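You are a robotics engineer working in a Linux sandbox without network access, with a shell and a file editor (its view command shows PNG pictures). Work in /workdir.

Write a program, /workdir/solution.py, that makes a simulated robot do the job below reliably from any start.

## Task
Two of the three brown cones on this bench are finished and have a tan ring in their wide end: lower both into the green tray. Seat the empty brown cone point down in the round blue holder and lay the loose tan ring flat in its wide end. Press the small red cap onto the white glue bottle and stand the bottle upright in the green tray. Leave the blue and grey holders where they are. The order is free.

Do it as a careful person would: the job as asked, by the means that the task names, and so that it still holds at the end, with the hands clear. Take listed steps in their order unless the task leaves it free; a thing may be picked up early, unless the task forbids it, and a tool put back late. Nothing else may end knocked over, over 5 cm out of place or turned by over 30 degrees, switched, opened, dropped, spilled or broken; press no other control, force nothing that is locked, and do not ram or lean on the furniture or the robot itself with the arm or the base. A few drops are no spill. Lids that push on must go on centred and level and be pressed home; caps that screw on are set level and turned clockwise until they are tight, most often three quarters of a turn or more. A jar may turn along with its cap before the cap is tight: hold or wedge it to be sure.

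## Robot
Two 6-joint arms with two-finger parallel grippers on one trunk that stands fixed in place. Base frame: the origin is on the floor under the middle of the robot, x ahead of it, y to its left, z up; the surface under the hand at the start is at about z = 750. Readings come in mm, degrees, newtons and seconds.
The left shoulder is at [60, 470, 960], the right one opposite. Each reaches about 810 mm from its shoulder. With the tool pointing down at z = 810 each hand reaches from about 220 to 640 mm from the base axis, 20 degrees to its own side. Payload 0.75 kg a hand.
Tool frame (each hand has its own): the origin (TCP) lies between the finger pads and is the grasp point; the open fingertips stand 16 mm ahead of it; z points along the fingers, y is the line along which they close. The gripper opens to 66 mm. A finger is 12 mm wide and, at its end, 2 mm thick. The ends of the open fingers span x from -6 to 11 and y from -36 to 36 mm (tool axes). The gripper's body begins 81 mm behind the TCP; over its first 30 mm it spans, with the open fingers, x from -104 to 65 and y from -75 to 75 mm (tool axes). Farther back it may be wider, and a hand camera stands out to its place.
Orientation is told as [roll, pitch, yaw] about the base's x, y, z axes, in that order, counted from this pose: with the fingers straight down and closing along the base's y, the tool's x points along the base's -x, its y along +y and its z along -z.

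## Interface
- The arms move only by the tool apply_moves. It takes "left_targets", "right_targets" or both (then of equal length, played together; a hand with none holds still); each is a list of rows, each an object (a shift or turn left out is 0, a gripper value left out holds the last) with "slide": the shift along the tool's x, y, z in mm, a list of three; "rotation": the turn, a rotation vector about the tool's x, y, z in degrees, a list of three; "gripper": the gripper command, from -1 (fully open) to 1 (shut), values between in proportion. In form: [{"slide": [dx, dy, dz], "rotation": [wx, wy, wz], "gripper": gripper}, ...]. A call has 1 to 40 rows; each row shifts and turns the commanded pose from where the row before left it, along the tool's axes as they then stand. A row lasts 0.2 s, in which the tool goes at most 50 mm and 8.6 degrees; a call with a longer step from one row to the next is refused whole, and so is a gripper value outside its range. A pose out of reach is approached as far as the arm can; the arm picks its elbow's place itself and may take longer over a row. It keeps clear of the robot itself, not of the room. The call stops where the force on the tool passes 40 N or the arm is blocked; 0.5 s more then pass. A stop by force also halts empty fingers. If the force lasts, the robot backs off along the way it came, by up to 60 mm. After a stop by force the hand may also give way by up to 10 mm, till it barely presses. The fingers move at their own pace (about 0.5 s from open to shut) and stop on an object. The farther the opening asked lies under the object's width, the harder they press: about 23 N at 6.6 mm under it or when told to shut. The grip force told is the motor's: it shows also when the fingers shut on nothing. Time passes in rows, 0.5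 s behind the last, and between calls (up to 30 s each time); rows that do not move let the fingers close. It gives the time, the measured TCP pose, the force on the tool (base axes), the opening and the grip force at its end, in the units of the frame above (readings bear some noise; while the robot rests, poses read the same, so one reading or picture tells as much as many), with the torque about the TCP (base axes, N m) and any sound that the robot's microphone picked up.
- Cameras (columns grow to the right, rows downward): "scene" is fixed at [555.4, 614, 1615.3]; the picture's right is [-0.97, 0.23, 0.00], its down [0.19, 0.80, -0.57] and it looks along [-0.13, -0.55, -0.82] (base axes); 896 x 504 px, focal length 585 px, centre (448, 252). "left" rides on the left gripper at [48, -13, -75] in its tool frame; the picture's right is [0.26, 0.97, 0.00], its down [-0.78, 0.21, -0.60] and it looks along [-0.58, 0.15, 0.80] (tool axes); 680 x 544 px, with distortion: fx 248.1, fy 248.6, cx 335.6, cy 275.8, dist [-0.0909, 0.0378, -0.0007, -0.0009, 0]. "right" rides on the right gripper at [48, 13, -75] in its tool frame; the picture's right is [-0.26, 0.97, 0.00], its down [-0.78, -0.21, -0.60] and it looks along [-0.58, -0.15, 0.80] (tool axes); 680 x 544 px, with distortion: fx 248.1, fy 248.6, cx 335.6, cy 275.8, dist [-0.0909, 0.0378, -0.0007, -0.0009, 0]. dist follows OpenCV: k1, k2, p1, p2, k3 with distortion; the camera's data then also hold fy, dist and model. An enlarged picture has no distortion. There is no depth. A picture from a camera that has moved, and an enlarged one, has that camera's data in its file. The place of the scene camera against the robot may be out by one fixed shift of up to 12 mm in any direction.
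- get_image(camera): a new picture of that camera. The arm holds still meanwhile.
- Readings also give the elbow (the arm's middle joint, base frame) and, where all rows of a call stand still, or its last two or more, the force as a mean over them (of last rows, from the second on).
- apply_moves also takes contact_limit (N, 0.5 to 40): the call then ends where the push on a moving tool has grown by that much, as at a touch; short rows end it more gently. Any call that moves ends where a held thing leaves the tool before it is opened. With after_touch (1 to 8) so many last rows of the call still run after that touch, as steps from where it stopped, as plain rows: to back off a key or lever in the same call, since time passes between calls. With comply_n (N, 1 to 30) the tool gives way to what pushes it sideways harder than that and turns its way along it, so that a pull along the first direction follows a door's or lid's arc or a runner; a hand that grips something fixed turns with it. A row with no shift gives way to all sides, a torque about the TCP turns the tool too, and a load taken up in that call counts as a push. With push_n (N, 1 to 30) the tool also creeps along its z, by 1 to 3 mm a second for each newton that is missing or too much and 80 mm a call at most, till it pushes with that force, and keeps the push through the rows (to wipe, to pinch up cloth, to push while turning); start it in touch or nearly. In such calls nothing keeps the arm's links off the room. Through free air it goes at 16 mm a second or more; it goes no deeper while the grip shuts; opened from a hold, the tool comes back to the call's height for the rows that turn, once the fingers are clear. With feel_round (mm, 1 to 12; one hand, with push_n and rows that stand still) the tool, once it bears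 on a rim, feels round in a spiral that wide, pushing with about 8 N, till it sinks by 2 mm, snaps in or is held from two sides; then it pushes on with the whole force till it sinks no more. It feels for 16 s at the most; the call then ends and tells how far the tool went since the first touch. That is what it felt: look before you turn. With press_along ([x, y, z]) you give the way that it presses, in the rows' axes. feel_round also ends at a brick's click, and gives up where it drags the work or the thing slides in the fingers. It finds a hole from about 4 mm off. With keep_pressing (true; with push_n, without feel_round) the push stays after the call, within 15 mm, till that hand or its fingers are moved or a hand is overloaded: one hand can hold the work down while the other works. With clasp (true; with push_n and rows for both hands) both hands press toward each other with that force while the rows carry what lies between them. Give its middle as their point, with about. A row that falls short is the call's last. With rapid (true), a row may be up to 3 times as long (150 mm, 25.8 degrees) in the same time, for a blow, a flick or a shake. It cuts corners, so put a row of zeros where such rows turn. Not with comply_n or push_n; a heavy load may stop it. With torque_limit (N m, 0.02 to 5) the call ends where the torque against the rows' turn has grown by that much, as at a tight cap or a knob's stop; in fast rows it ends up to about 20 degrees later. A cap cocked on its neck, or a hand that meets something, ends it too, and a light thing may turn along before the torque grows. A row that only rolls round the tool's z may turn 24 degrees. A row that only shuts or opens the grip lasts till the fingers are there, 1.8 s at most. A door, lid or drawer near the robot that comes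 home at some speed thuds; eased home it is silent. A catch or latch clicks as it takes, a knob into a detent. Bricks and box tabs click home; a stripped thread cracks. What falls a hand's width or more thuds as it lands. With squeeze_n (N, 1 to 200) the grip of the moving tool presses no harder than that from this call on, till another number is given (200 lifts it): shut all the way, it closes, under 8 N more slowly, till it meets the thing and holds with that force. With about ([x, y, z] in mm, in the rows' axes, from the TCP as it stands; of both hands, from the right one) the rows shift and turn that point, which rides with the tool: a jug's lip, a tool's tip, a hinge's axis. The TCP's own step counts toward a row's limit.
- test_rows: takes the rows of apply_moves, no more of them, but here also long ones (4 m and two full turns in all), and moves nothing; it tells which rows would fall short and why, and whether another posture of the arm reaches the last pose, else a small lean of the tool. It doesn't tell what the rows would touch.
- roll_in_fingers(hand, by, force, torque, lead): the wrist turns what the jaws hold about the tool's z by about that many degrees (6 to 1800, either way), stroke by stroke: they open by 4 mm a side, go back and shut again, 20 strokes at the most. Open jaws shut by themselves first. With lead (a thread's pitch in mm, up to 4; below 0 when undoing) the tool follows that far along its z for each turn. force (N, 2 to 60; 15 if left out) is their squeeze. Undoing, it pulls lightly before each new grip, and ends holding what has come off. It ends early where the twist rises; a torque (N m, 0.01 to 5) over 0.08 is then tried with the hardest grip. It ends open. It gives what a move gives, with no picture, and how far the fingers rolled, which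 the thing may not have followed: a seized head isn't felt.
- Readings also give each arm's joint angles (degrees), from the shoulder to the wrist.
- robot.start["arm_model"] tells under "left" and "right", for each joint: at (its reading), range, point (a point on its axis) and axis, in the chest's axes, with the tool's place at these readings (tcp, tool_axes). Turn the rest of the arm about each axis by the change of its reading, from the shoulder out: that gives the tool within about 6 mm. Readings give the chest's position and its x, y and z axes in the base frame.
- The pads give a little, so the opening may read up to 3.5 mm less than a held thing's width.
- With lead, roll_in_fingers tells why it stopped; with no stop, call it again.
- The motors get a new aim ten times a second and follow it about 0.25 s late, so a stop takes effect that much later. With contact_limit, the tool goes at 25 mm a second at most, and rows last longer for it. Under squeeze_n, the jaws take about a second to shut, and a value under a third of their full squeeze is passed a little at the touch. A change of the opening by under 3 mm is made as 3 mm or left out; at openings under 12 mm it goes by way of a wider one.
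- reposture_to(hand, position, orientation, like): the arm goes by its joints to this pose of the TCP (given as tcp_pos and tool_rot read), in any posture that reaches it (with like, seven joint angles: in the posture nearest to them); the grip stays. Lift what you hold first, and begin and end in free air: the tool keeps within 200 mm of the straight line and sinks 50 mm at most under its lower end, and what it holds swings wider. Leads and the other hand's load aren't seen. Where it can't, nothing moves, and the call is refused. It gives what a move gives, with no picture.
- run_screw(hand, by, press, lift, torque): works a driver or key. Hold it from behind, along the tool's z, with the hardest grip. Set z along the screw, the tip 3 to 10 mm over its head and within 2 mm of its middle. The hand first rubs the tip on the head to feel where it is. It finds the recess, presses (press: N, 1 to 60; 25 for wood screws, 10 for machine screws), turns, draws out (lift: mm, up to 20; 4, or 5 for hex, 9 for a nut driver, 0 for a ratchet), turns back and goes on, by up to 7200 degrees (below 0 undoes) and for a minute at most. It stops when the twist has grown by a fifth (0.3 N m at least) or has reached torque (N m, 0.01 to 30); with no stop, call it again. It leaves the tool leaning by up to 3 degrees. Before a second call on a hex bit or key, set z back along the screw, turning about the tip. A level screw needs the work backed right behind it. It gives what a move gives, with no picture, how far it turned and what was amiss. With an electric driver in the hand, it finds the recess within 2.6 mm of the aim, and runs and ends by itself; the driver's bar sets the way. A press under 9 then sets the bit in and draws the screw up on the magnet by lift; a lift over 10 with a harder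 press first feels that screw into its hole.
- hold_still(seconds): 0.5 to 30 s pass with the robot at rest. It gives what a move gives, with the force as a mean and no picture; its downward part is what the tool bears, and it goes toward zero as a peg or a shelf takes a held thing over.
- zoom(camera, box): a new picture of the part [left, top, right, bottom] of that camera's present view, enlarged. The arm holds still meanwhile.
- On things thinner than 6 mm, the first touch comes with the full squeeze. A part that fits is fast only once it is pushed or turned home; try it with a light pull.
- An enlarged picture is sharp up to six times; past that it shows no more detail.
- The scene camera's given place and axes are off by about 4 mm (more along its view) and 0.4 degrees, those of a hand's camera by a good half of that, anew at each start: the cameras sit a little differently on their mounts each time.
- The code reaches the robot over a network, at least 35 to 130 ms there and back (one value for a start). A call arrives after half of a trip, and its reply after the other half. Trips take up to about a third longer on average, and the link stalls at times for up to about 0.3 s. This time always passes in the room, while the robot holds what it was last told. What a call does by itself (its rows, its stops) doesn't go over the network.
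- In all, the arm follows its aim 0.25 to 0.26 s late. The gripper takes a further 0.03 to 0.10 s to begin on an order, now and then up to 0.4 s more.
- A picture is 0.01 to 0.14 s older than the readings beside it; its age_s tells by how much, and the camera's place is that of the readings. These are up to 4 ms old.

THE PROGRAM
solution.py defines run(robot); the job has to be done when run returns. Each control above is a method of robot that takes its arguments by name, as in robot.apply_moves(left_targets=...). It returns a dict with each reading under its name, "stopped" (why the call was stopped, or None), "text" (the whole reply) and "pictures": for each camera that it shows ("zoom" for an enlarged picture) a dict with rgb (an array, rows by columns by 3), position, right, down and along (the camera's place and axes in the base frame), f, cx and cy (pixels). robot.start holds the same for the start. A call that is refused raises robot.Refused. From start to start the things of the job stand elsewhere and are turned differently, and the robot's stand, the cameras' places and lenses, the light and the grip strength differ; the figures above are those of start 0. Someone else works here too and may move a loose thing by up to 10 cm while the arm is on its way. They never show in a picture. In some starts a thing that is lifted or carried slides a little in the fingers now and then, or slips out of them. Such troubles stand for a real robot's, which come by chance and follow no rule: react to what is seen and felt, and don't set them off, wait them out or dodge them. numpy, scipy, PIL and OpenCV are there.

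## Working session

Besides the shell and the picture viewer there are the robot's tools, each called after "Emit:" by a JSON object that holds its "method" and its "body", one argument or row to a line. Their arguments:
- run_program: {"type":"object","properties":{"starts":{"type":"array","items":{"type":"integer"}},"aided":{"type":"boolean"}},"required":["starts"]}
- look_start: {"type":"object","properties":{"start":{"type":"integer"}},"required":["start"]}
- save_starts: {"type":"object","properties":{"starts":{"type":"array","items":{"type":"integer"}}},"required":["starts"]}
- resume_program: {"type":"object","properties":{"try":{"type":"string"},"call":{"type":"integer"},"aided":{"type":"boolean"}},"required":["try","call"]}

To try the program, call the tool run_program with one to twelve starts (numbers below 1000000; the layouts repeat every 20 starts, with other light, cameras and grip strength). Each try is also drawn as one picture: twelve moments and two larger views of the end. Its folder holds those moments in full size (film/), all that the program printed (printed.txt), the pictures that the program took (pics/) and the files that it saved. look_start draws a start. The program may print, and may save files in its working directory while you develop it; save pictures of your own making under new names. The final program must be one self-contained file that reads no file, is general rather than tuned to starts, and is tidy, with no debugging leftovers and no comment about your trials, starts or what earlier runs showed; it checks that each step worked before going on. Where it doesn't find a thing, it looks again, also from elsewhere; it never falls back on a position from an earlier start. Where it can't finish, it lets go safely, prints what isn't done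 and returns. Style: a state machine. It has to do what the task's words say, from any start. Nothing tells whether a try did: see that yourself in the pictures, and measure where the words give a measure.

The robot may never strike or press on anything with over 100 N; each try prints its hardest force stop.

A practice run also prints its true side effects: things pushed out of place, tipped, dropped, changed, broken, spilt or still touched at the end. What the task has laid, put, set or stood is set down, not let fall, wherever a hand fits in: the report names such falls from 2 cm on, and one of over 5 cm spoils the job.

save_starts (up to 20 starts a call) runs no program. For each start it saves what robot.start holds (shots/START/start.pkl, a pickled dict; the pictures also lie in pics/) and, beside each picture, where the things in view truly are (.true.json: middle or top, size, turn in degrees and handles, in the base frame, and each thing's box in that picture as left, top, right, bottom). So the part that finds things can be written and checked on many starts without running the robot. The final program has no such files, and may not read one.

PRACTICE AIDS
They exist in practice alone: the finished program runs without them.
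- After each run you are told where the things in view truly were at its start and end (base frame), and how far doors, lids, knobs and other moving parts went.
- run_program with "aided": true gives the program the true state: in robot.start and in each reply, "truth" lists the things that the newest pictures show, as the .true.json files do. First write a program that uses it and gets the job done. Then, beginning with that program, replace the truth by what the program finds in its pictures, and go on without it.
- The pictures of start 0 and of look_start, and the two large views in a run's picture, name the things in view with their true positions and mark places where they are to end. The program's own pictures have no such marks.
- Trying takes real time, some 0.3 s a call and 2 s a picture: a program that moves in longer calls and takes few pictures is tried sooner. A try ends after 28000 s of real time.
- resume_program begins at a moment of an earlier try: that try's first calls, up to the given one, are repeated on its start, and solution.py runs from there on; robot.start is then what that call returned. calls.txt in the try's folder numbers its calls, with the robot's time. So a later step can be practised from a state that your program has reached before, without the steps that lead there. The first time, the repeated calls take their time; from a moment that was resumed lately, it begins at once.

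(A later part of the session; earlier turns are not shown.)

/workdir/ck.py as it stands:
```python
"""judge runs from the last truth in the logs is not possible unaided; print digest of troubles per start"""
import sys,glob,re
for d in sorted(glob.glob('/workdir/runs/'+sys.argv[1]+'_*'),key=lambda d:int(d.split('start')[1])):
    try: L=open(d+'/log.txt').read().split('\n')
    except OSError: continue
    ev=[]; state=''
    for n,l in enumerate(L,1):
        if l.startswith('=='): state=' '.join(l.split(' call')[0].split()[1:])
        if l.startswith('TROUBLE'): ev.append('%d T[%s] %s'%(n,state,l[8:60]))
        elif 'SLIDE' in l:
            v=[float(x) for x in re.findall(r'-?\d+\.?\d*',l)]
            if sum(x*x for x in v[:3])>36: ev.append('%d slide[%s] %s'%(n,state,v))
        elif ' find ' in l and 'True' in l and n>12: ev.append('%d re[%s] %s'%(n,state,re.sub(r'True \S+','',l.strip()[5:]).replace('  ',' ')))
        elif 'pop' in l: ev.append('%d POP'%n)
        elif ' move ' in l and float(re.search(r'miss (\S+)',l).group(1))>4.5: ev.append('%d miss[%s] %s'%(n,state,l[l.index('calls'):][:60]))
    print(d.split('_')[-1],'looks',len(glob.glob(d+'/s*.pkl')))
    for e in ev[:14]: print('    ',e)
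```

Emit:
{"method": "run_program", "body": {
  "starts": [104,105,106,107,108,109,110,111,112,113,114,115]
}}

```text
start 104: the program ran to its end; ended at 337 s after 181 calls; force stops 0; side effects: none; picture: runs/040_start104/film.png
truly, at the start (base frame, mm): finished cone middle [405.0, -87.0, 804.0], turned -90.0 degrees; green packing tray middle [649.0, -215.0, 775.0], turned 178.0 degrees; finished cone middle [450.0, -427.0, 804.0], turned -90.0 degrees; brown cone middle [568.0, 49.0, 799.0], turned -82.0 degrees; blue cone holder top [405.0, -87.0, 755.0], turned -90.0 degrees; tan ring middle [421.0, 118.0, 758.0], turned -143.0 degrees; glue bottle middle [400.0, -315.0, 804.0], turned -90.0 degrees; green packing tray top [649.0, -215.0, 754.0], turned 178.0 degrees; cone holder middle [405.0, -87.0, 776.0], turned -90.0 degrees; glue bottle cap middle [400.0, -180.0, 767.0], turned -90.0 degrees; cone holder middle [450.0, -427.0, 776.0], turned -90.0 degrees
truly, at the end (base frame, mm): finished cone middle [650.0, -176.0, 772.0], turned 178.0 degrees; green packing tray middle [649.0, -215.0, 775.0], turned 178.0 degrees; finished cone middle [620.0, -281.0, 772.0], turned 47.0 degrees; brown cone middle [405.0, -89.0, 804.0], turned -150.0 degrees; blue cone holder top [405.0, -89.0, 755.0], turned -90.0 degrees; tan ring middle [405.0, -89.0, 845.0], turned 150.0 degrees; glue bottle middle [571.0, -112.0, 808.0], turned 79.0 degrees; green packing tray top [649.0, -215.0, 754.0], turned 178.0 degrees; cone holder middle [405.0, -89.0, 776.0], turned -90.0 degrees; cone holder middle [450.0, -427.0, 776.0], turned -90.0 degrees; glue bottle cap middle [571.0, -112.0, 849.0], turned 77.0 degrees
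The job is done.

start 105: the program ran to its end; ended at 335 s after 178 calls; force stops 0; side effects: none; picture: runs/040_start105/film.png
truly, at the start (base frame, mm): finished cone middle [405.0, 17.0, 804.0], turned -90.0 degrees; green packing tray middle [629.0, -96.0, 775.0], turned 91.0 degrees; finished cone middle [450.0, -323.0, 804.0], turned -90.0 degrees; brown cone middle [634.0, 114.0, 799.0], turned -46.0 degrees; blue cone holder top [405.0, 17.0, 755.0], turned -90.0 degrees; tan ring middle [444.0, 261.0, 758.0], turned 122.0 degrees; glue bottle middle [422.0, -131.0, 804.0], turned 122.0 degrees; green packing tray top [629.0, -96.0, 754.0], turned 91.0 degrees; cone holder middle [405.0, 17.0, 776.0], turned -90.0 degrees; glue bottle cap middle [400.0, -180.0, 767.0], turned -90.0 degrees; cone holder middle [450.0, -323.0, 776.0], turned -90.0 degrees
truly, at the end (base frame, mm): finished cone middle [595.0, -60.0, 772.0], turned 58.0 degrees; green packing tray middle [629.0, -96.0, 775.0], turned 91.0 degrees; finished cone middle [615.0, -139.0, 772.0], turned 165.0 degrees; brown cone middle [405.0, 17.0, 804.0], turned -90.0 degrees; blue cone holder top [405.0, 17.0, 755.0], turned -90.0 degrees; tan ring middle [405.0, 17.0, 845.0], turned -90.0 degrees; glue bottle middle [528.0, -158.0, 808.0], turned 106.0 degrees; green packing tray top [629.0, -96.0, 754.0], turned 91.0 degrees; cone holder middle [450.0, -323.0, 776.0], turned -90.0 degrees; glue bottle cap middle [528.0, -158.0, 849.0], turned -134.0 degrees; cone holder middle [405.0, 17.0, 776.0], turned -90.0 degrees
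The job is done.

start 106: the program ran to its end; ended at 334 s after 184 calls; force stops 0; side effects: none; picture: runs/040_start106/film.png
truly, at the start (base frame, mm): finished cone middle [405.0, 82.0, 804.0], turned -90.0 degrees; green packing tray middle [620.0, -53.0, 775.0], turned 93.0 degrees; finished cone middle [450.0, -258.0, 804.0], turned -90.0 degrees; brown cone middle [623.0, 177.0, 799.0], turned -112.0 degrees; blue cone holder top [405.0, 82.0, 755.0], turned -90.0 degrees; tan ring middle [422.0, 302.0, 758.0], turned 133.0 degrees; glue bottle middle [384.0, -118.0, 804.0], turned -94.0 degrees; green packing tray top [620.0, -53.0, 754.0], turned 93.0 degrees; cone holder middle [405.0, 82.0, 776.0], turned -90.0 degrees; glue bottle cap middle [400.0, -180.0, 767.0], turned -90.0 degrees; cone holder middle [450.0, -258.0, 776.0], turned -90.0 degrees
truly, at the end (base frame, mm): finished cone middle [574.0, -14.0, 772.0], turned 64.0 degrees; green packing tray middle [620.0, -53.0, 775.0], turned 93.0 degrees; finished cone middle [606.0, -97.0, 772.0], turned 167.0 degrees; brown cone middle [405.0, 82.0, 804.0], turned -150.0 degrees; blue cone holder top [405.0, 82.0, 755.0], turned -90.0 degrees; tan ring middle [405.0, 81.0, 846.0], turned 150.0 degrees; glue bottle middle [521.0, -118.0, 808.0], turned -125.0 degrees; green packing tray top [620.0, -53.0, 754.0], turned 93.0 degrees; cone holder middle [405.0, 82.0, 776.0], turned -90.0 degrees; cone holder middle [449.0, -258.0, 776.0], turned -90.0 degrees; glue bottle cap middle [521.0, -118.0, 849.0], turned -133.0 degrees
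approach: the ring has moved
The job is done.

start 107: the program ran to its end; ended at 321 s after 176 calls; force stops 0; side effects: none; picture: runs/040_start107/film.png
truly, at the start (base frame, mm): finished cone middle [405.0, 23.0, 804.0], turned -90.0 degrees; green packing tray middle [620.0, -127.0, 775.0], turned -90.0 degrees; finished cone middle [450.0, -317.0, 804.0], turned -90.0 degrees; brown cone middle [598.0, 111.0, 799.0], turned 97.0 degrees; blue cone holder top [405.0, 23.0, 755.0], turned -90.0 degrees; tan ring middle [481.0, 235.0, 758.0], turned -14.0 degrees; glue bottle middle [424.0, -154.0, 804.0], turned -108.0 degrees; green packing tray top [620.0, -127.0, 754.0], turned -90.0 degrees; cone holder middle [405.0, 23.0, 776.0], turned -90.0 degrees; glue bottle cap middle [400.0, -80.0, 767.0], turned -90.0 degrees; cone holder middle [450.0, -317.0, 776.0], turned -90.0 degrees
truly, at the end (base frame, mm): finished cone middle [599.0, -91.0, 772.0], turned 45.0 degrees; green packing tray middle [620.0, -127.0, 775.0], turned -90.0 degrees; finished cone middle [600.0, -171.0, 772.0], turned -180.0 degrees; brown cone middle [404.0, 22.0, 804.0], turned 30.0 degrees; blue cone holder top [404.0, 22.0, 755.0], turned -90.0 degrees; tan ring middle [404.0, 22.0, 845.0], turned -30.0 degrees; glue bottle middle [520.0, -147.0, 808.0], turned -120.0 degrees; green packing tray top [620.0, -127.0, 754.0], turned -90.0 degrees; cone holder middle [450.0, -318.0, 776.0], turned -90.0 degrees; glue bottle cap middle [520.0, -147.0, 849.0], turned -34.0 degrees; cone holder middle [404.0, 22.0, 776.0], turned -90.0 degrees
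The job is done.

start 108: the program ran to its end; ended at 368 s after 201 calls; force stops 0; side effects: none; picture: runs/040_start108/film.png
truly, at the start (base frame, mm): finished cone middle [405.0, 85.0, 804.0], turned -90.0 degrees; green packing tray middle [620.0, -65.0, 775.0], turned -90.0 degrees; finished cone middle [450.0, -255.0, 804.0], turned -90.0 degrees; brown cone middle [620.0, 152.0, 799.0], turned 131.0 degrees; blue cone holder top [405.0, 85.0, 755.0], turned -90.0 degrees; tan ring middle [496.0, 321.0, 758.0], turned 116.0 degrees; glue bottle middle [392.0, -78.0, 804.0], turned -3.0 degrees; green packing tray top [620.0, -65.0, 754.0], turned -90.0 degrees; glue bottle cap middle [400.0, 20.0, 767.0], turned -90.0 degrees; cone holder middle [450.0, -255.0, 776.0], turned -90.0 degrees; cone holder middle [405.0, 85.0, 776.0], turned -90.0 degrees
truly, at the end (base frame, mm): finished cone middle [574.0, -25.0, 772.0], turned 60.0 degrees; green packing tray middle [620.0, -65.0, 775.0], turned -90.0 degrees; finished cone middle [597.0, -110.0, 772.0], turned -179.0 degrees; brown cone middle [405.0, 83.0, 804.0], turned 90.0 degrees; blue cone holder top [405.0, 83.0, 755.0], turned -90.0 degrees; tan ring middle [405.0, 83.0, 845.0], turned 90.0 degrees; glue bottle middle [519.0, -145.0, 808.0], turned -6.0 degrees; green packing tray top [620.0, -65.0, 754.0], turned -90.0 degrees; cone holder middle [450.0, -254.0, 776.0], turned -90.0 degrees; cone holder middle [405.0, 83.0, 776.0], turned -90.0 degrees; glue bottle cap middle [519.0, -145.0, 849.0], turned -126.0 degrees
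The job is done.

start 109: the program ran to its end; ended at 398 s after 205 calls; force stops 0; side effects: none; picture: runs/040_start109/film.png
truly, at the start (base frame, mm): finished cone middle [405.0, 58.0, 804.0], turned -90.0 degrees; green packing tray middle [620.0, -92.0, 775.0], turned -90.0 degrees; finished cone middle [450.0, -282.0, 804.0], turned -90.0 degrees; brown cone middle [634.0, 95.0, 799.0], turned 172.0 degrees; blue cone holder top [405.0, 58.0, 755.0], turned -90.0 degrees; tan ring middle [515.0, 237.0, 758.0], turned 153.0 degrees; glue bottle middle [377.0, -29.0, 804.0], turned 74.0 degrees; green packing tray top [620.0, -92.0, 754.0], turned -90.0 degrees; glue bottle cap middle [400.0, -130.0, 767.0], turned -90.0 degrees; cone holder middle [450.0, -282.0, 776.0], turned -90.0 degrees; cone holder middle [405.0, 58.0, 776.0], turned -90.0 degrees; marker pen middle [700.0, -342.0, 759.0], turned -90.0 degrees
truly, at the end (base frame, mm): finished cone middle [615.0, -49.0, 772.0], turned -146.0 degrees; green packing tray middle [620.0, -92.0, 775.0], turned -90.0 degrees; finished cone middle [598.0, -110.0, 772.0], turned -177.0 degrees; brown cone middle [406.0, 61.0, 804.0], turned -90.0 degrees; blue cone holder top [406.0, 60.0, 755.0], turned -90.0 degrees; tan ring middle [406.0, 60.0, 845.0], turned -150.0 degrees; glue bottle middle [520.0, -34.0, 808.0], turned 37.0 degrees; green packing tray top [620.0, -92.0, 754.0], turned -90.0 degrees; cone holder middle [449.0, -282.0, 776.0], turned -90.0 degrees; cone holder middle [406.0, 60.0, 776.0], turned -90.0 degrees; glue bottle cap middle [520.0, -34.0, 849.0], turned -113.0 degrees
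carry: stopped: stopped in row 14 (right hand): the held thing left the tool; the commanded pose is now the measured one
The job is done.

start 110: the program ran to its end; ended at 338 s after 181 calls; force stops 0; side effects: none; picture: runs/040_start110/film.png
truly, at the start (base frame, mm): finished cone middle [355.0, 164.0, 804.0], turned -90.0 degrees; green packing tray middle [570.0, 14.0, 775.0], turned -90.0 degrees; finished cone middle [400.0, -176.0, 804.0], turned -90.0 degrees; brown cone middle [598.0, 223.0, 799.0], turned 106.0 degrees; blue cone holder top [355.0, 164.0, 755.0], turned -90.0 degrees; tan ring middle [425.0, 358.0, 758.0], turned 122.0 degrees; glue bottle middle [346.0, -66.0, 804.0], turned -73.0 degrees; green packing tray top [570.0, 14.0, 754.0], turned -90.0 degrees; cone holder middle [400.0, -176.0, 776.0], turned -90.0 degrees; glue bottle cap middle [350.0, 70.0, 767.0], turned -90.0 degrees; cone holder middle [355.0, 164.0, 776.0], turned -90.0 degrees
truly, at the end (base frame, mm): finished cone middle [552.0, 32.0, 772.0], turned 26.0 degrees; green packing tray middle [570.0, 14.0, 775.0], turned -90.0 degrees; finished cone middle [512.0, -26.0, 772.0], turned 151.0 degrees; brown cone middle [353.0, 164.0, 804.0], turned 30.0 degrees; blue cone holder top [353.0, 164.0, 755.0], turned -90.0 degrees; tan ring middle [353.0, 163.0, 845.0], turned 90.0 degrees; glue bottle middle [611.0, -70.0, 808.0], turned 13.0 degrees; green packing tray top [570.0, 14.0, 754.0], turned -90.0 degrees; cone holder middle [353.0, 164.0, 776.0], turned -90.0 degrees; cone holder middle [401.0, -176.0, 776.0], turned -90.0 degrees
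The job is done.

start 111: the program ran to its end; ended at 358 s after 186 calls; force stops 0; side effects: none; picture: runs/040_start111/film.png
truly, at the start (base frame, mm): finished cone middle [355.0, 147.0, 804.0], turned -90.0 degrees; green packing tray middle [570.0, -3.0, 775.0], turned -90.0 degrees; finished cone middle [400.0, -193.0, 804.0], turned -90.0 degrees; brown cone middle [543.0, 250.0, 799.0], turned -45.0 degrees; blue cone holder top [355.0, 147.0, 755.0], turned -90.0 degrees; tan ring middle [460.0, 373.0, 758.0], turned -15.0 degrees; glue bottle middle [329.0, -59.0, 804.0], turned -147.0 degrees; green packing tray top [570.0, -3.0, 754.0], turned -90.0 degrees; cone holder middle [355.0, 147.0, 776.0], turned -90.0 degrees; glue bottle cap middle [350.0, 70.0, 767.0], turned -90.0 degrees; cone holder middle [400.0, -193.0, 776.0], turned -90.0 degrees
truly, at the end (base frame, mm): finished cone middle [550.0, 17.0, 772.0], turned 28.0 degrees; green packing tray middle [570.0, -3.0, 775.0], turned -90.0 degrees; finished cone middle [506.0, -44.0, 772.0], turned 153.0 degrees; brown cone middle [354.0, 147.0, 804.0], turned -90.0 degrees; blue cone holder top [354.0, 147.0, 755.0], turned -90.0 degrees; tan ring middle [354.0, 146.0, 845.0], turned -30.0 degrees; glue bottle middle [599.0, -76.0, 808.0], turned 176.0 degrees; green packing tray top [570.0, -3.0, 754.0], turned -90.0 degrees; cone holder middle [354.0, 147.0, 776.0], turned -90.0 degrees; cone holder middle [399.0, -193.0, 776.0], turned -90.0 degrees
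truly, parts that move: drill quill slides from 0 (shut) to 46 (open) mm: -0 at the start, -0 to -0 on the way, -0 at the end; drill chuck turns from 0 (shut) to 360 (open) degrees: 0 at the start, 0 to 0 on the way, 0 at the end
The job is done.

start 112: the program ran to its end; ended at 360 s after 180 calls; force stops 0; side effects: none; picture: runs/040_start112/film.png
truly, at the start (base frame, mm): finished cone middle [355.0, 168.0, 804.0], turned -90.0 degrees; green packing tray middle [570.0, 18.0, 775.0], turned -90.0 degrees; finished cone middle [400.0, -172.0, 804.0], turned -90.0 degrees; brown cone middle [635.0, 237.0, 799.0], turned 94.0 degrees; blue cone holder top [355.0, 168.0, 755.0], turned -90.0 degrees; tan ring middle [349.0, 270.0, 758.0], turned 103.0 degrees; glue bottle middle [341.0, -2.0, 804.0], turned -112.0 degrees; green packing tray top [570.0, 18.0, 754.0], turned -90.0 degrees; glue bottle cap middle [350.0, 70.0, 767.0], turned -90.0 degrees; cone holder middle [400.0, -172.0, 776.0], turned -90.0 degrees; cone holder middle [355.0, 168.0, 776.0], turned -90.0 degrees; marker pen middle [650.0, -232.0, 759.0], turned -90.0 degrees
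truly, at the end (base frame, mm): finished cone middle [550.0, 42.0, 772.0], turned 150.0 degrees; green packing tray middle [570.0, 18.0, 775.0], turned -90.0 degrees; finished cone middle [508.0, -24.0, 772.0], turned 150.0 degrees; brown cone middle [355.0, 168.0, 804.0], turned 30.0 degrees; blue cone holder top [355.0, 168.0, 755.0], turned -90.0 degrees; tan ring middle [355.0, 167.0, 846.0], turned -30.0 degrees; glue bottle middle [469.0, 97.0, 808.0], turned -13.0 degrees; green packing tray top [570.0, 18.0, 754.0], turned -90.0 degrees; cone holder middle [355.0, 168.0, 776.0], turned -90.0 degrees; cone holder middle [399.0, -172.0, 776.0], turned -90.0 degrees; glue bottle cap middle [469.0, 97.0, 849.0], turned 108.0 degrees
The job is done.

start 113: the program ran to its end; ended at 356 s after 188 calls; force stops 0; side effects: none; picture: runs/040_start113/film.png
truly, at the start (base frame, mm): finished cone middle [405.0, -9.0, 804.0], turned -90.0 degrees; green packing tray middle [667.0, -147.0, 775.0], turned -86.0 degrees; finished cone middle [450.0, -349.0, 804.0], turned -90.0 degrees; brown cone middle [525.0, 48.0, 799.0], turned 14.0 degrees; blue cone holder top [405.0, -9.0, 755.0], turned -90.0 degrees; tan ring middle [390.0, 196.0, 758.0], turned 135.0 degrees; glue bottle middle [425.0, -248.0, 804.0], turned 137.0 degrees; green packing tray top [667.0, -147.0, 754.0], turned -86.0 degrees; cone holder middle [405.0, -9.0, 776.0], turned -90.0 degrees; cone holder middle [450.0, -349.0, 776.0], turned -90.0 degrees; glue bottle cap middle [400.0, -80.0, 767.0], turned -90.0 degrees; marker pen middle [700.0, -409.0, 759.0], turned -90.0 degrees
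truly, at the end (base frame, mm): finished cone middle [750.0, -111.0, 772.0], turned 36.0 degrees; green packing tray middle [667.0, -147.0, 775.0], turned -86.0 degrees; finished cone middle [617.0, -183.0, 772.0], turned 22.0 degrees; brown cone middle [405.0, -9.0, 804.0], turned -30.0 degrees; blue cone holder top [405.0, -9.0, 755.0], turned -90.0 degrees; tan ring middle [405.0, -10.0, 845.0], turned -30.0 degrees; glue bottle middle [563.0, -93.0, 808.0], turned 22.0 degrees; green packing tray top [667.0, -147.0, 754.0], turned -86.0 degrees; cone holder middle [450.0, -349.0, 776.0], turned -90.0 degrees; cone holder middle [405.0, -9.0, 776.0], turned -90.0 degrees; glue bottle cap middle [563.0, -93.0, 849.0], turned 144.0 degrees
carry: stopped: stopped in row 21 (right hand): the held thing left the tool; the commanded pose is now the measured one
Not done: the first cone fell into its place

start 114: the program ran to its end; ended at 316 s after 171 calls; force stops 0; side effects: none; picture: runs/040_start114/film.png
truly, at the start (base frame, mm): finished cone middle [355.0, 167.0, 804.0], turned -90.0 degrees; green packing tray middle [570.0, 17.0, 775.0], turned -90.0 degrees; finished cone middle [400.0, -173.0, 804.0], turned -90.0 degrees; brown cone middle [541.0, 254.0, 799.0], turned -177.0 degrees; blue cone holder top [355.0, 167.0, 755.0], turned -90.0 degrees; tan ring middle [327.0, 286.0, 758.0], turned -162.0 degrees; glue bottle middle [332.0, 17.0, 804.0], turned 33.0 degrees; green packing tray top [570.0, 17.0, 754.0], turned -90.0 degrees; cone holder middle [355.0, 167.0, 776.0], turned -90.0 degrees; glue bottle cap middle [350.0, 70.0, 767.0], turned -90.0 degrees; cone holder middle [400.0, -173.0, 776.0], turned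 -90.0 degrees
truly, at the end (base frame, mm): finished cone middle [550.0, 40.0, 772.0], turned 29.0 degrees; green packing tray middle [570.0, 17.0, 775.0], turned -90.0 degrees; finished cone middle [504.0, -26.0, 772.0], turned 153.0 degrees; brown cone middle [354.0, 167.0, 804.0], turned 150.0 degrees; blue cone holder top [354.0, 167.0, 755.0], turned -90.0 degrees; tan ring middle [354.0, 167.0, 845.0], turned 90.0 degrees; glue bottle middle [471.0, 95.0, 808.0], turned 26.0 degrees; green packing tray top [570.0, 17.0, 754.0], turned -90.0 degrees; cone holder middle [354.0, 167.0, 776.0], turned -90.0 degrees; cone holder middle [399.0, -174.0, 776.0], turned -90.0 degrees; glue bottle cap middle [471.0, 95.0, 849.0], turned -95.0 degrees
The job is done.

start 115: the program ran to its end; ended at 1237 s after 627 calls; force stops 0; side effects: none; picture: runs/040_start115/film.png
truly, at the start (base frame, mm): finished cone middle [405.0, 49.0, 804.0], turned -90.0 degrees; green packing tray middle [620.0, -101.0, 775.0], turned -90.0 degrees; finished cone middle [450.0, -291.0, 804.0], turned -90.0 degrees; brown cone middle [561.0, 96.0, 799.0], turned -24.0 degrees; blue cone holder top [405.0, 49.0, 755.0], turned -90.0 degrees; tan ring middle [523.0, 227.0, 758.0], turned -167.0 degrees; glue bottle middle [393.0, -68.0, 804.0], turned 17.0 degrees; green packing tray top [620.0, -101.0, 754.0], turned -90.0 degrees; glue bottle cap middle [400.0, -130.0, 767.0], turned -90.0 degrees; cone holder middle [405.0, 49.0, 776.0], turned -90.0 degrees; cone holder middle [450.0, -291.0, 776.0], turned -90.0 degrees
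truly, at the end (base frame, mm): finished cone middle [583.0, -46.0, 790.0], turned 44.0 degrees; green packing tray middle [673.0, -140.0, 775.0], turned -89.0 degrees; finished cone middle [595.0, -122.0, 772.0], turned -176.0 degrees; brown cone middle [405.0, 48.0, 804.0], turned -30.0 degrees; blue cone holder top [405.0, 48.0, 755.0], turned -90.0 degrees; tan ring middle [405.0, 47.0, 845.0], turned -150.0 degrees; glue bottle middle [393.0, -68.0, 804.0], turned 17.0 degrees; green packing tray top [673.0, -140.0, 754.0], turned -89.0 degrees; glue bottle cap middle [400.0, -130.0, 767.0], turned -90.0 degrees; cone holder middle [449.0, -291.0, 776.0], turned -90.0 degrees; cone holder middle [405.0, 48.0, 776.0], turned -90.0 degrees
approach: the fingers do not get round the cap
approach: the fingers do not get round the cap
approach: the fingers do not get round the cap
approach: the fingers do not get round the cap
approach: the fingers do not get round the cap
approach: the fingers do not get round the cap
approach: the fingers do not get round the cap
lower: the first cone has moved
approach: the fingers do not get round the bottle
approach: the fingers do not get round the bottle
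approach: the fingers do not get round the bottle
approach: the fingers do not get round the bottle
approach: the fingers do not get round the bottle
approach: the first cone is gone
approach: the fingers do not get round the bottle
approach: the fingers do not get round the bottle
Not done: the cap is not pressed onto the bottle; the bottle does not stand in the tray
```

```bash
cd /workdir; python ck.py 040; cat lg.py; python lg.py 040 115 1 140 | cut -c1-230
```

```text
start104 looks 49
start105 looks 51
     227 slide[lower ring] [0.6, 0.1, 8.6, -0.0, -3.6, 0.3]
start106 looks 51
     85 miss[lower second cone] calls 55..55 miss 5.5 [-3.5 -0.9 -4.  -0.3  0.5 -0. ] F [ 0.
     179 miss[approach empty cone] calls 119..119 miss 4.7 [ 1.1  0.8  4.3  0.1 -0.6  0.1] F [ 
     211 re[approach ring] ring 0.88 [441.4 260.3 757.6]
     214 T[approach ring] the ring has moved
start107 looks 49
     20 re[survey None] cap 0.90 [394.5 -69.9 766.8]
start108 looks 51
     20 re[survey None] cap 0.90 [394.  24.4 766.8]
     27 re[survey None] bottle 0.64 [386.5 -74.1 804. ]
     80 miss[grip second cone] calls 51..51 miss 5.6 [ 0.6  1.2 -5.3 -0.3  0.5  0.1] F [ 3.
     185 miss[approach empty cone] calls 139..139 miss 4.7 [ 0.3 -0.5  4.5  0.1 -0.4 -0.1] F [ 
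start109 looks 57
     21 re[survey None] bottle 0.88 [381.8 -32.5 804. ]
     158 T[carry first cone] stopped: stopped in row 14 (right hand): the held th
     164 re[survey first cone] ring 0.81 [527.4 248.1 757.6]
     166 re[survey first cone] first cone 0.90 [514.4 159.6 767.9]
start110 looks 51
     26 re[survey None] bottle 0.75 [344.4 -62. 804. ]
     44 miss[grip first cone] calls 25..25 miss 4.8 [-2.3  0.8 -3.9  0.5  0.4 -0.5] F [-4.
start111 looks 49
     20 re[survey None] cap 0.90 [341.6 61. 766.8]
start112 looks 49
     74 miss[grip second cone] calls 45..45 miss 4.7 [-2.1 -1.8 -3.5 -0.6  0.5  0.4] F [-5.
start113 looks 51
     47 T[carry first cone] stopped: stopped in row 21 (right hand): the held th
     54 re[survey first cone] first cone 0.90 [ 746.7 -115.  772.1]
start114 looks 49
start115 looks 165
     28 re[survey None] bottle 0.67 [390.1 -71.9 804. ]
     79 miss[grip first cone] calls 56..56 miss 4.7 [-0.5 -0.4 -4.5 -0.5  0.3 -0. ] F [-2.
     88 miss[lower first cone] calls 64..64 miss 24.4 [ 6.2  1.7 22.8  1.5 -1.6 -0.5] F [-1
     91 miss[lower first cone] calls 66..70 miss 34.2 [ 9.2  4.3 31.8  2.  -2.6  0.3] F [-2
     96 miss[check first cone] calls 72..72 miss 8.6 [-6.3 -5.6 -2.8  1.3 -2.  -0.1] F [-8.
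     105 miss[approach cap] calls 78..78 miss 16.1 [ -3.4  -4.1 -14.7   1.   -1.9   0.4]
     106 miss[approach cap] calls 79..83 miss 7.7 [ 3.2 -0.1 -5.9  2.  -2.8  0.1] F [6.7
     109 miss[approach cap] calls 85..89 miss 6.5 [ 3.1  0.7 -4.5  2.  -2.9  0.3] F [5.5
     112 miss[approach cap] calls 91..95 miss 6.7 [ 3.3  0.8 -4.5  2.  -2.8  0.1] F [4.2
     113 T[approach cap] the fingers do not get round the cap
     116 miss[recover cap] calls 97..97 miss 6.7 [ 0.6 -1.8 -5.5  1.9 -3.   0.4] F [5.1
     119 re[survey cap] tray 0.89 [ 668.6 -143.  774.8]
     131 miss[approach cap] calls 106..106 miss 7.4 [ 0.8 -1.7 -6.3  1.7 -2.7 -0. ] F [5
     132 miss[approach cap] calls 107..111 miss 7.9 [ 1.8 -0.1 -6.9  1.7 -2.5  0. ] F [4
import sys,glob,re
d=glob.glob(f'/workdir/runs/{int(sys.argv[1]):03d}_start{sys.argv[2]}')[0]
ls=open(d+'/log.txt').read().split('\n')
if len(sys.argv)==3:
    for k,l in enumerate(ls):
        if re.match(r'(== (survey|approach|put_back|finish|give_up|nudge)|TROUBLE|  SLIDE|   !!|  find .* True)',l) and k>11: print(k,l[:170])
else:
    for k in range(int(sys.argv[3]),min(len(ls),int(sys.argv[4]))):
        l=ls[k]
        if len(sys.argv)>5 and re.match(sys.argv[5],l): continue
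        print(k,re.sub(r' +',' ',l)[:230])
1  look 1 scene 0.0s 
2  find tray True 0.7s 0.90 [ 615.5 -105.6 775.5] 
3  find blue holder True 0.3s 0.72 [400.5 43.4 775. ] 
4  find grey holder True 0.6s 0.72 [ 447.1 -294.9 775. ] 
5  find first cone True 0.7s 0.90 [556.1 90.7 798.7] 
6  find second cone True 0.7s 0.90 [400.6 44.6 802.7] 
7  find empty cone True 0.5s 0.83 [ 446.6 -293.9 802.7] 
8  find ring True 1.0s 0.90 [517.1 221.3 757.6] 
9  find cap True 0.2s 0.90 [ 395.5 -133.8 766.8] 
10  find bottle False 1.0s
11  look 2 left 0.5s tray 0.8 0.84 | blue 0.7 1.00 | ring 1.0 0.83 | cap 0.1 0.00 | empt 0.6 1.00 | firs 0.7 0.95 | seco 0.1 0.98 
12  find tray False 0.0s
13  find blue holder False 0.0s
14  find grey holder False 0.3s
15  find first cone False 0.0s
16  find second cone False 0.3s
17  find empty cone False 0.0s
18  find ring False 0.0s
19  find cap False 0.0s
20  find bottle False 0.6s
21  look 3 right 0.8s tray 0.6 0.72 | blue 0.8 0.91 | grey 0.7 0.99 | cap 1.0 1.00 | seco 0.7 0.89 
22  find grey holder False 0.0s
23  find second cone False 0.0s
24  find cap False 0.0s
25  find bottle False 1.8s
26  look 4 scene 0.1s tray 0.4 0.95 | blue 0.8 1.00 | ring 1.0 0.81 | cap 1.0 1.00 | empt 1.0 0.96 | firs 0.7 0.90 
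27  find bottle True 0.7s 0.67 [390.1 -71.9 804. ] 
28  look 5 left 0.2s tray 0.7 0.90 | blue 0.6 1.00 | ring 0.8 0.88 | cap 0.8 0.99 | bott 0.9 0.52 | empt 1.0 1.00 | firs 0.8 0.81 
29  find bottle False 0.6s
30 == choose None call 14 t 37.4 real 56
31  way second cone right 6.4 [ 17. 17. 157. -17. -61. 2.]
32 == approach second cone call 14 t 37.4 real 58
33  grip 66.0 -> 66.0 0.1
34  look 6 right 0.2s tray 0.0 0.00 | grey 0.8 0.60 | ring 0.6 0.96 | cap 1.0 1.00 | bott 0.8 0.49 | empt 0.3 0.79 | seco 0.7 0.94 
35  errors [-0.4 -0.1 0.1 1.9 0.1 -0.5 -1.1 -4.9 -0.5] in tool [13.3 2.4 84.5] axis [-91. 1. -41.] doubt 1.0
36  move [ 416.7 -311.1 833.6] calls 21..22 miss 1.4 [-0.9 -0.2 -1. -0.1 0.2 0. ] F [-0.3 -0.7 -4.1]
37  look 7 right 0.2s tray 0.0 0.00 | grey 0.7 0.61 | ring 0.9 0.95 | cap 0.8 1.00 | bott 0.3 0.54 | empt 0.2 0.79 | seco 0.7 0.96 
38  errors [-0.3 -0.2 0.2 1.9 0.1 -0.5 -0.8 -4.8 -0.8] in tool [12.9 -0.5 45. ] axis [-91. -0. -41.] doubt 0.9
39  move [ 443.1 -295.2 820. ] calls 24..24 miss 1.4 [ 0.8 0.9 -0.7 -0.1 0.1 0.2] F [ 4.5 0.6 -4.6]
40  look 8 right 0.1s tray 0.0 0.00 | grey 0.6 0.62 | ring 0.8 0.89 | seco 0.7 0.97 
41  errors [-0.4 -0.3 0.2 1.8 0.2 -0.5 -0.8 -4.6 -0.9] in tool [13.6 -0.3 9.6] axis [-91. -0. -41.] doubt 0.8
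42 == grip second cone call 25 t 60.9 real 85
43  grip 0 -> 54.6 33.2
44  move [ 443.6 -294.6 879.3] calls 27..27 miss 3.7 [-1. 0.2 -3.5 -0.2 0.4 0.1] F [-0.3 -0.9 -5.7]
45 == carry second cone call 27 t 64.7 real 90
46  look 9 right 0.3s tray 0.2 0.10 | grey 0.3 0.93 | ring 0.7 0.76 | empt 0.7 0.80 | seco 0.9 0.95 
47  errors [-0.4 -0.3 0.3 1.8 0.2 -0.5 -0.6 -4.6 -1. ] in tool [13.7 -0.1 9.8] axis [-91. -0. -42.] doubt 1.2
48  way second cone right 5.6 [ 32. 43. 70. -3. 34. 113.]
49 == lower second cone call 31 t 76.0 real 106
50  look 10 right 0.1s tray 0.1 0.00 | seco 0.9 0.96 
51  errors [-0.4 -0.3 0.3 1.8 0.2 -0.5 -0.6 -4.6 -1. ] in tool [13.7 -0.1 9.7] axis [-91. -0. -42.] doubt 3.6
52  move [ 594.7 -141. 855.8] calls 33..33 miss 1.4 [ 0.2 1. -0.8 0.4 -0.1 -0.2] F [-0.2 -0.4 -1.6]
53  move [ 594.7 -141. 805.8] calls 34..34 miss 0.3 [-0. -0.2 -0.2 -0.1 -0. 0.1] F [-3.7 -3.2 -1.4]
54  look 11 right 0.2s tray 0.2 0.00 | seco 0.9 0.95 
55  errors [-0.4 -0.3 0.3 1.8 0.2 -0.5 -0.6 -4.6 -1. ] in tool [13.7 -0.2 9.8] axis [-91. 0. -42.] doubt 3.5
56  move [ 594.7 -141. 790.8] calls 36..36 miss 2.0 [ 0.5 -0.5 1.8 0.1 0.1 -0.3] F [-1.6 -3.2 -1.7]
57 == release second cone call 36 t 82.3 real 118
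58  grip 66.0 -> 65.6 0.0
59 == check second cone call 37 t 83.3 real 120
60  move [ 560.7 -162.6 855.8] calls 38..38 miss 1.6 [-0.1 0.2 1.6 0.2 -0.2 -0.1] F [-4.2 -3. -1.7]
61  look 12 right 0.2s tray 0.3 0.25 | seco 1.0 0.96 
62  errors [-0.4 -0.3 0.3 1.8 0.1 -0.4 -0.2 -4.4 -0.9] in tool [ 10.7 -13.1 96.5] axis [-85. 13. -51.] doubt 1.9
63 == choose second cone call 39 t 86.3 real 124
64  way first cone right 15.4 [ 73. 36. 106. 63. -41. -38.]
65 == approach first cone call 39 t 86.3 real 126
66  grip 66.0 -> 65.6 0.1
67  look 13 right 0.2s tray 0.0 0.00 | blue 0.8 0.97 | ring 1.0 0.74 | bott 0.6 0.39 | firs 0.7 0.87 | seco 0.4 0.37 
68  errors [-0.2 -0.6 0.4 2.5 0.3 -0.3 0.6 -4.6 -1. ] in tool [18.1 -1.8 86.8] axis [-91. 1. -41.] doubt 0.8
69  move [338.9 9. 850.6] calls 45..45 miss 1.9 [ 1.6 -0.6 0.4 -0.1 0.1 -0.5] F [-1.7 -3.2 -0.4]
70  move [370.9 28.8 833.6] calls 46..47 miss 1.1 [-0.3 -0.9 -0. 0.1 0.2 -0.3] F [-1.7 -2.2 -0.1]
71  look 14 right 0.2s tray 0.0 0.00 | blue 0.7 0.97 | ring 1.0 0.79 | bott 0.2 0.33 | firs 0.7 0.92 | seco 0.2 0.05 
72  errors [-0.2 -0.5 0.4 2.1 0.2 -0.4 0.8 -4.6 -1.1] in tool [13.2 0.6 44.9] axis [-91. -0. -41.] doubt 0.7
73  move [397.1 44.8 819.7] calls 49..53 miss 0.6 [ 0. -0.2 0.6 0. 0.3 -0.2] F [ 0. -0.8 0.1]
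74  look 15 right 0.1s tray 0.0 0.00 | blue 0.6 0.90 | ring 1.0 0.82 | firs 0.7 0.96 
75  errors [-0.3 -0.4 0.4 2. 0.2 -0.4 0.7 -4.8 -1. ] in tool [14.3 0.4 10.9] axis [-91. 0. -41.] doubt 0.6
76 == grip first cone call 54 t 115.7 real 166
77  grip 0 -> 55.6 33.2
78  move [397.3 44.9 880.6] calls 56..56 miss 4.7 [-0.5 -0.4 -4.5 -0.5 0.3 -0. ] F [-2.8 -3.5 -3. ]
79 == carry first cone call 56 t 119.5 real 172
80  look 16 right 0.3s tray 0.2 0.01 | blue 0.3 0.97 | ring 1.0 0.70 | firs 0.9 0.89 | seco 0.4 0.00 
81  errors [-0.3 -0.4 0.4 2. 0.2 -0.4 0.7 -4.8 -1. ] in tool [14.8 -0.3 10.8] axis [-90. 0. -43.] doubt 3.2
82  way first cone right 12.1 [ 41. 54. 44. 4. 62. -151.]
83 == lower first cone call 60 t 132.2 real 195
84  look 17 right 0.3s tray 0.1 0.00 | bott 0.5 0.54 | empt 1.0 1.00 | firs 0.9 0.98 | seco 0.5 0.57 
85  errors [-0.3 -0.3 0.4 1.9 0.4 -1.2 1.3 -5.1 -0.7] in tool [14.7 -0.3 10.8] axis [-90. 0. -43.] doubt 2.2
86  move [535.9 -43.5 860.4] calls 62..63 miss 1.0 [ 0.5 -0.5 -0.7 -0.1 -0.2 0.1] F [14.4 12.1 -0.4]
87  move [535.9 -43.5 810.4] calls 64..64 miss 24.4 [ 6.2 1.7 22.8 1.5 -1.6 -0.5] F [-12.2 -12. 7.1]
88  look 18 right 0.2s tray 0.1 0.00 | blue 0.2 0.99 | bott 0.4 0.34 | empt 0.8 1.00 | firs 0.9 0.95 | seco 0.4 0.93 
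89  errors [-0.2 -0.3 0.4 2. 0.5 -1. 1.1 -4.9 -0.8] in tool [11.5 -0.3 12.6] axis [-86. 0. -51.] doubt 2.2
90  move [537.9 -43.4 796.6] calls 66..70 miss 34.2 [ 9.2 4.3 31.8 2. -2.6 0.3] F [-2.4 -2.5 11.9]
91 == release first cone call 70 t 151.5 real 233
92  !! 71 apply_moves None right hand out of reach, approached as far as the arm can: row 1 (row 1: the arm can't take that pose from this posture; short by 0.0 mm and 3.0 degrees) None
93  grip 66.0 -> 66.0 0.0
94 == check first cone call 71 t 152.9 real 236
95  move [522.2 -63.9 895.2] calls 72..72 miss 8.6 [-6.3 -5.6 -2.8 1.3 -2. -0.1] F [-8. -6.3 -2.6]
96  look 19 right 0.3s tray 0.3 0.02 | blue 0.8 0.97 | ring 0.4 0.66 | cap 1.0 1.00 | bott 1.0 0.44 | empt 1.0 0.98 | firs 1.0 0.58 | seco 0.8 0.93 
97  errors [-0.4 -0.2 0.2 2.1 0.5 -1.1 0.5 -6.5 -0.3] in tool [ -6.6 -13. 140.2] axis [-68. 8. -73.] doubt 1.7
98 == choose first cone call 73 t 155.9 real 242
99  way cap right 2.3 [ 40. 23. 105. 18. 36. -50.]
100 == approach cap call 73 t 155.9 real 242
101  grip 36 -> 36.0 0.0
102  look 20 right 0.3s tray 0.2 0.05 | blue 0.2 0.97 | ring 1.0 0.76 | cap 1.0 1.00 | bott 0.6 0.66 | empt 0.8 0.51 | firs 0.1 0.03 | seco 0.2 0.21 
103  errors [-0.4 -0.2 0.2 2.3 0.3 -1.1 0.2 -6.5 -0.5] in tool [-4.7 -0.4 59.9] axis [-36. -2. -93.] doubt 0.8
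104  move [ 392.2 -153. 838.4] calls 78..78 miss 16.1 [ -3.4 -4.1 -14.7 1. -1.9 0.4] F [ 3.3 3.4 -3.7]
105  move [ 394.9 -142. 807.4] calls 79..83 miss 7.7 [ 3.2 -0.1 -5.9 2. -2.8 0.1] F [6.7 4.3 1. ]
106  look 21 right 0.3s tray 0.1 0.01 | blue 0.2 0.98 | ring 1.0 0.80 | cap 1.0 1.00 | bott 0.5 0.66 | empt 0.7 0.54 | seco 0.3 0.12 
107  errors [-0.4 -0.2 0.2 2.3 0.3 -1. 0.2 -6.4 -0.6] in tool [ 6.3 4.4 34.9] axis [-38. -4. -92.] doubt 0.7
108  move [ 397.2 -133. 782.1] calls 85..89 miss 6.5 [ 3.1 0.7 -4.5 2. -2.9 0.3] F [5.5 4.8 1.3]
109  look 22 right 0.1s ring 1.0 0.84 | cap 1.0 1.00 | bott 0.4 0.56 | empt 0.5 0.68 
110  errors [-0.3 -0.3 0.2 2.2 0.3 -1. 0.2 -6.4 -0.6] in tool [6.5 3. 9.1] axis [-38. -4. -92.] doubt 0.7
111  move [ 397.2 -133. 782.1] calls 91..95 miss 6.7 [ 3.3 0.8 -4.5 2. -2.8 0.1] F [4.2 2.9 2.2]
112 TROUBLE the fingers do not get round the cap
113 == recover cap call 95 t 195.2 real 317
114  grip 36 -> 36.0 0.1
115  move [ 392.2 -153. 838.4] calls 97..97 miss 6.7 [ 0.6 -1.8 -5.5 1.9 -3. 0.4] F [5.1 4.4 2.6]
116 == survey cap call 97 t 199.0 real 323
117  look 23 scene 0.2s tray 1.0 0.00 | blue 1.0 0.99 | grey 1.0 0.98 | ring 1.0 0.92 | cap 1.0 0.98 | bott 1.0 0.45 | empt 1.0 0.93 | firs 1.0 0.23 | seco 1.0 0.89 
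118  find tray True 0.3s 0.89 [ 668.6 -143. 774.8] 
119  look 24 scene 0.1s tray 0.9 0.93 | grey 0.6 0.84 | cap 1.0 1.00 | bott 0.2 0.55 | firs 0.2 0.07 | seco 1.0 0.92 
120  find tray False 0.0s
121  look 25 right 0.3s tray 0.6 0.93 | cap 0.0 0.00 | bott 0.0 0.00 | firs 0.3 0.03 | seco 0.9 0.97 | empt 0.9 1.00 
122  errors [-0.5 -0.2 0.1 2.1 0.3 -1.1 0.3 -6.6 -0.8] in tool [216.5 140.1 118.2] axis [-55. -0. -83.] doubt 1.0
123  find tray False 0.0s
124 == choose cap call 102 t 208.7 real 345
125  way cap right 2.2 [ 39. 23. 105. 18. 37. -51.]
126 == approach cap call 102 t 208.7 real 347
127  grip 36 -> 36.0 0.1
128  look 26 right 0.2s blue 0.3 0.98 | ring 1.0 0.76 | cap 1.0 1.00 | bott 0.7 0.63 | firs 0.3 0.01 | seco 0.1 0.99 | empt 0.8 0.60 
129  errors [-0.4 -0.3 0.2 2.3 0.4 -1. 0.1 -6.7 -0.7] in tool [ 2.9 -0.8 67.3] axis [-38. -3. -93.] doubt 0.7
130  move [ 392.5 -152.9 838.4] calls 106..106 miss 7.4 [ 0.8 -1.7 -6.3 1.7 -2.7 -0. ] F [5.8 4.7 1.4]
131  move [ 395.1 -141.9 807.4] calls 107..111 miss 7.9 [ 1.8 -0.1 -6.9 1.7 -2.5 0. ] F [4.7 4.1 0.1]
132  look 27 right 0.2s blue 0.2 0.94 | ring 1.0 0.80 | cap 1.0 1.00 | bott 0.6 0.66 | firs 0.3 0.01 | empt 0.8 0.60 
133  errors [-0.4 -0.3 0.2 2.3 0.3 -1.1 0.1 -6.8 -0.7] in tool [ 5.5 2.9 34.5] axis [-38. -4. -93.] doubt 0.6
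134  move [ 397.2 -132.9 782.1] calls 113..117 miss 6.2 [ 2.8 2.2 -3.8 1.9 -2.9 0.3] F [4. 3.5 1.8]
135  look 28 right 0.3s ring 1.0 0.85 | cap 1.0 1.00 | bott 0.4 0.61 | firs 0.2 0.00 | empt 0.6 0.87 
136  errors [-0.3 -0.3 0.2 2.3 0.4 -1.1 0.2 -6.7 -0.9] in tool [8. 2.4 9.2] axis [-38. -4. -92.] doubt 0.6
137  move [ 397.2 -132.9 782.1] calls 119..123 miss 6.5 [ 3.8 1.8 -3.6 2. -3. 0.4] F [4.3 3.8 1.4]
138 TROUBLE the fingers do not get round the cap
139 == recover cap call 123 t 244.7 real 408
```

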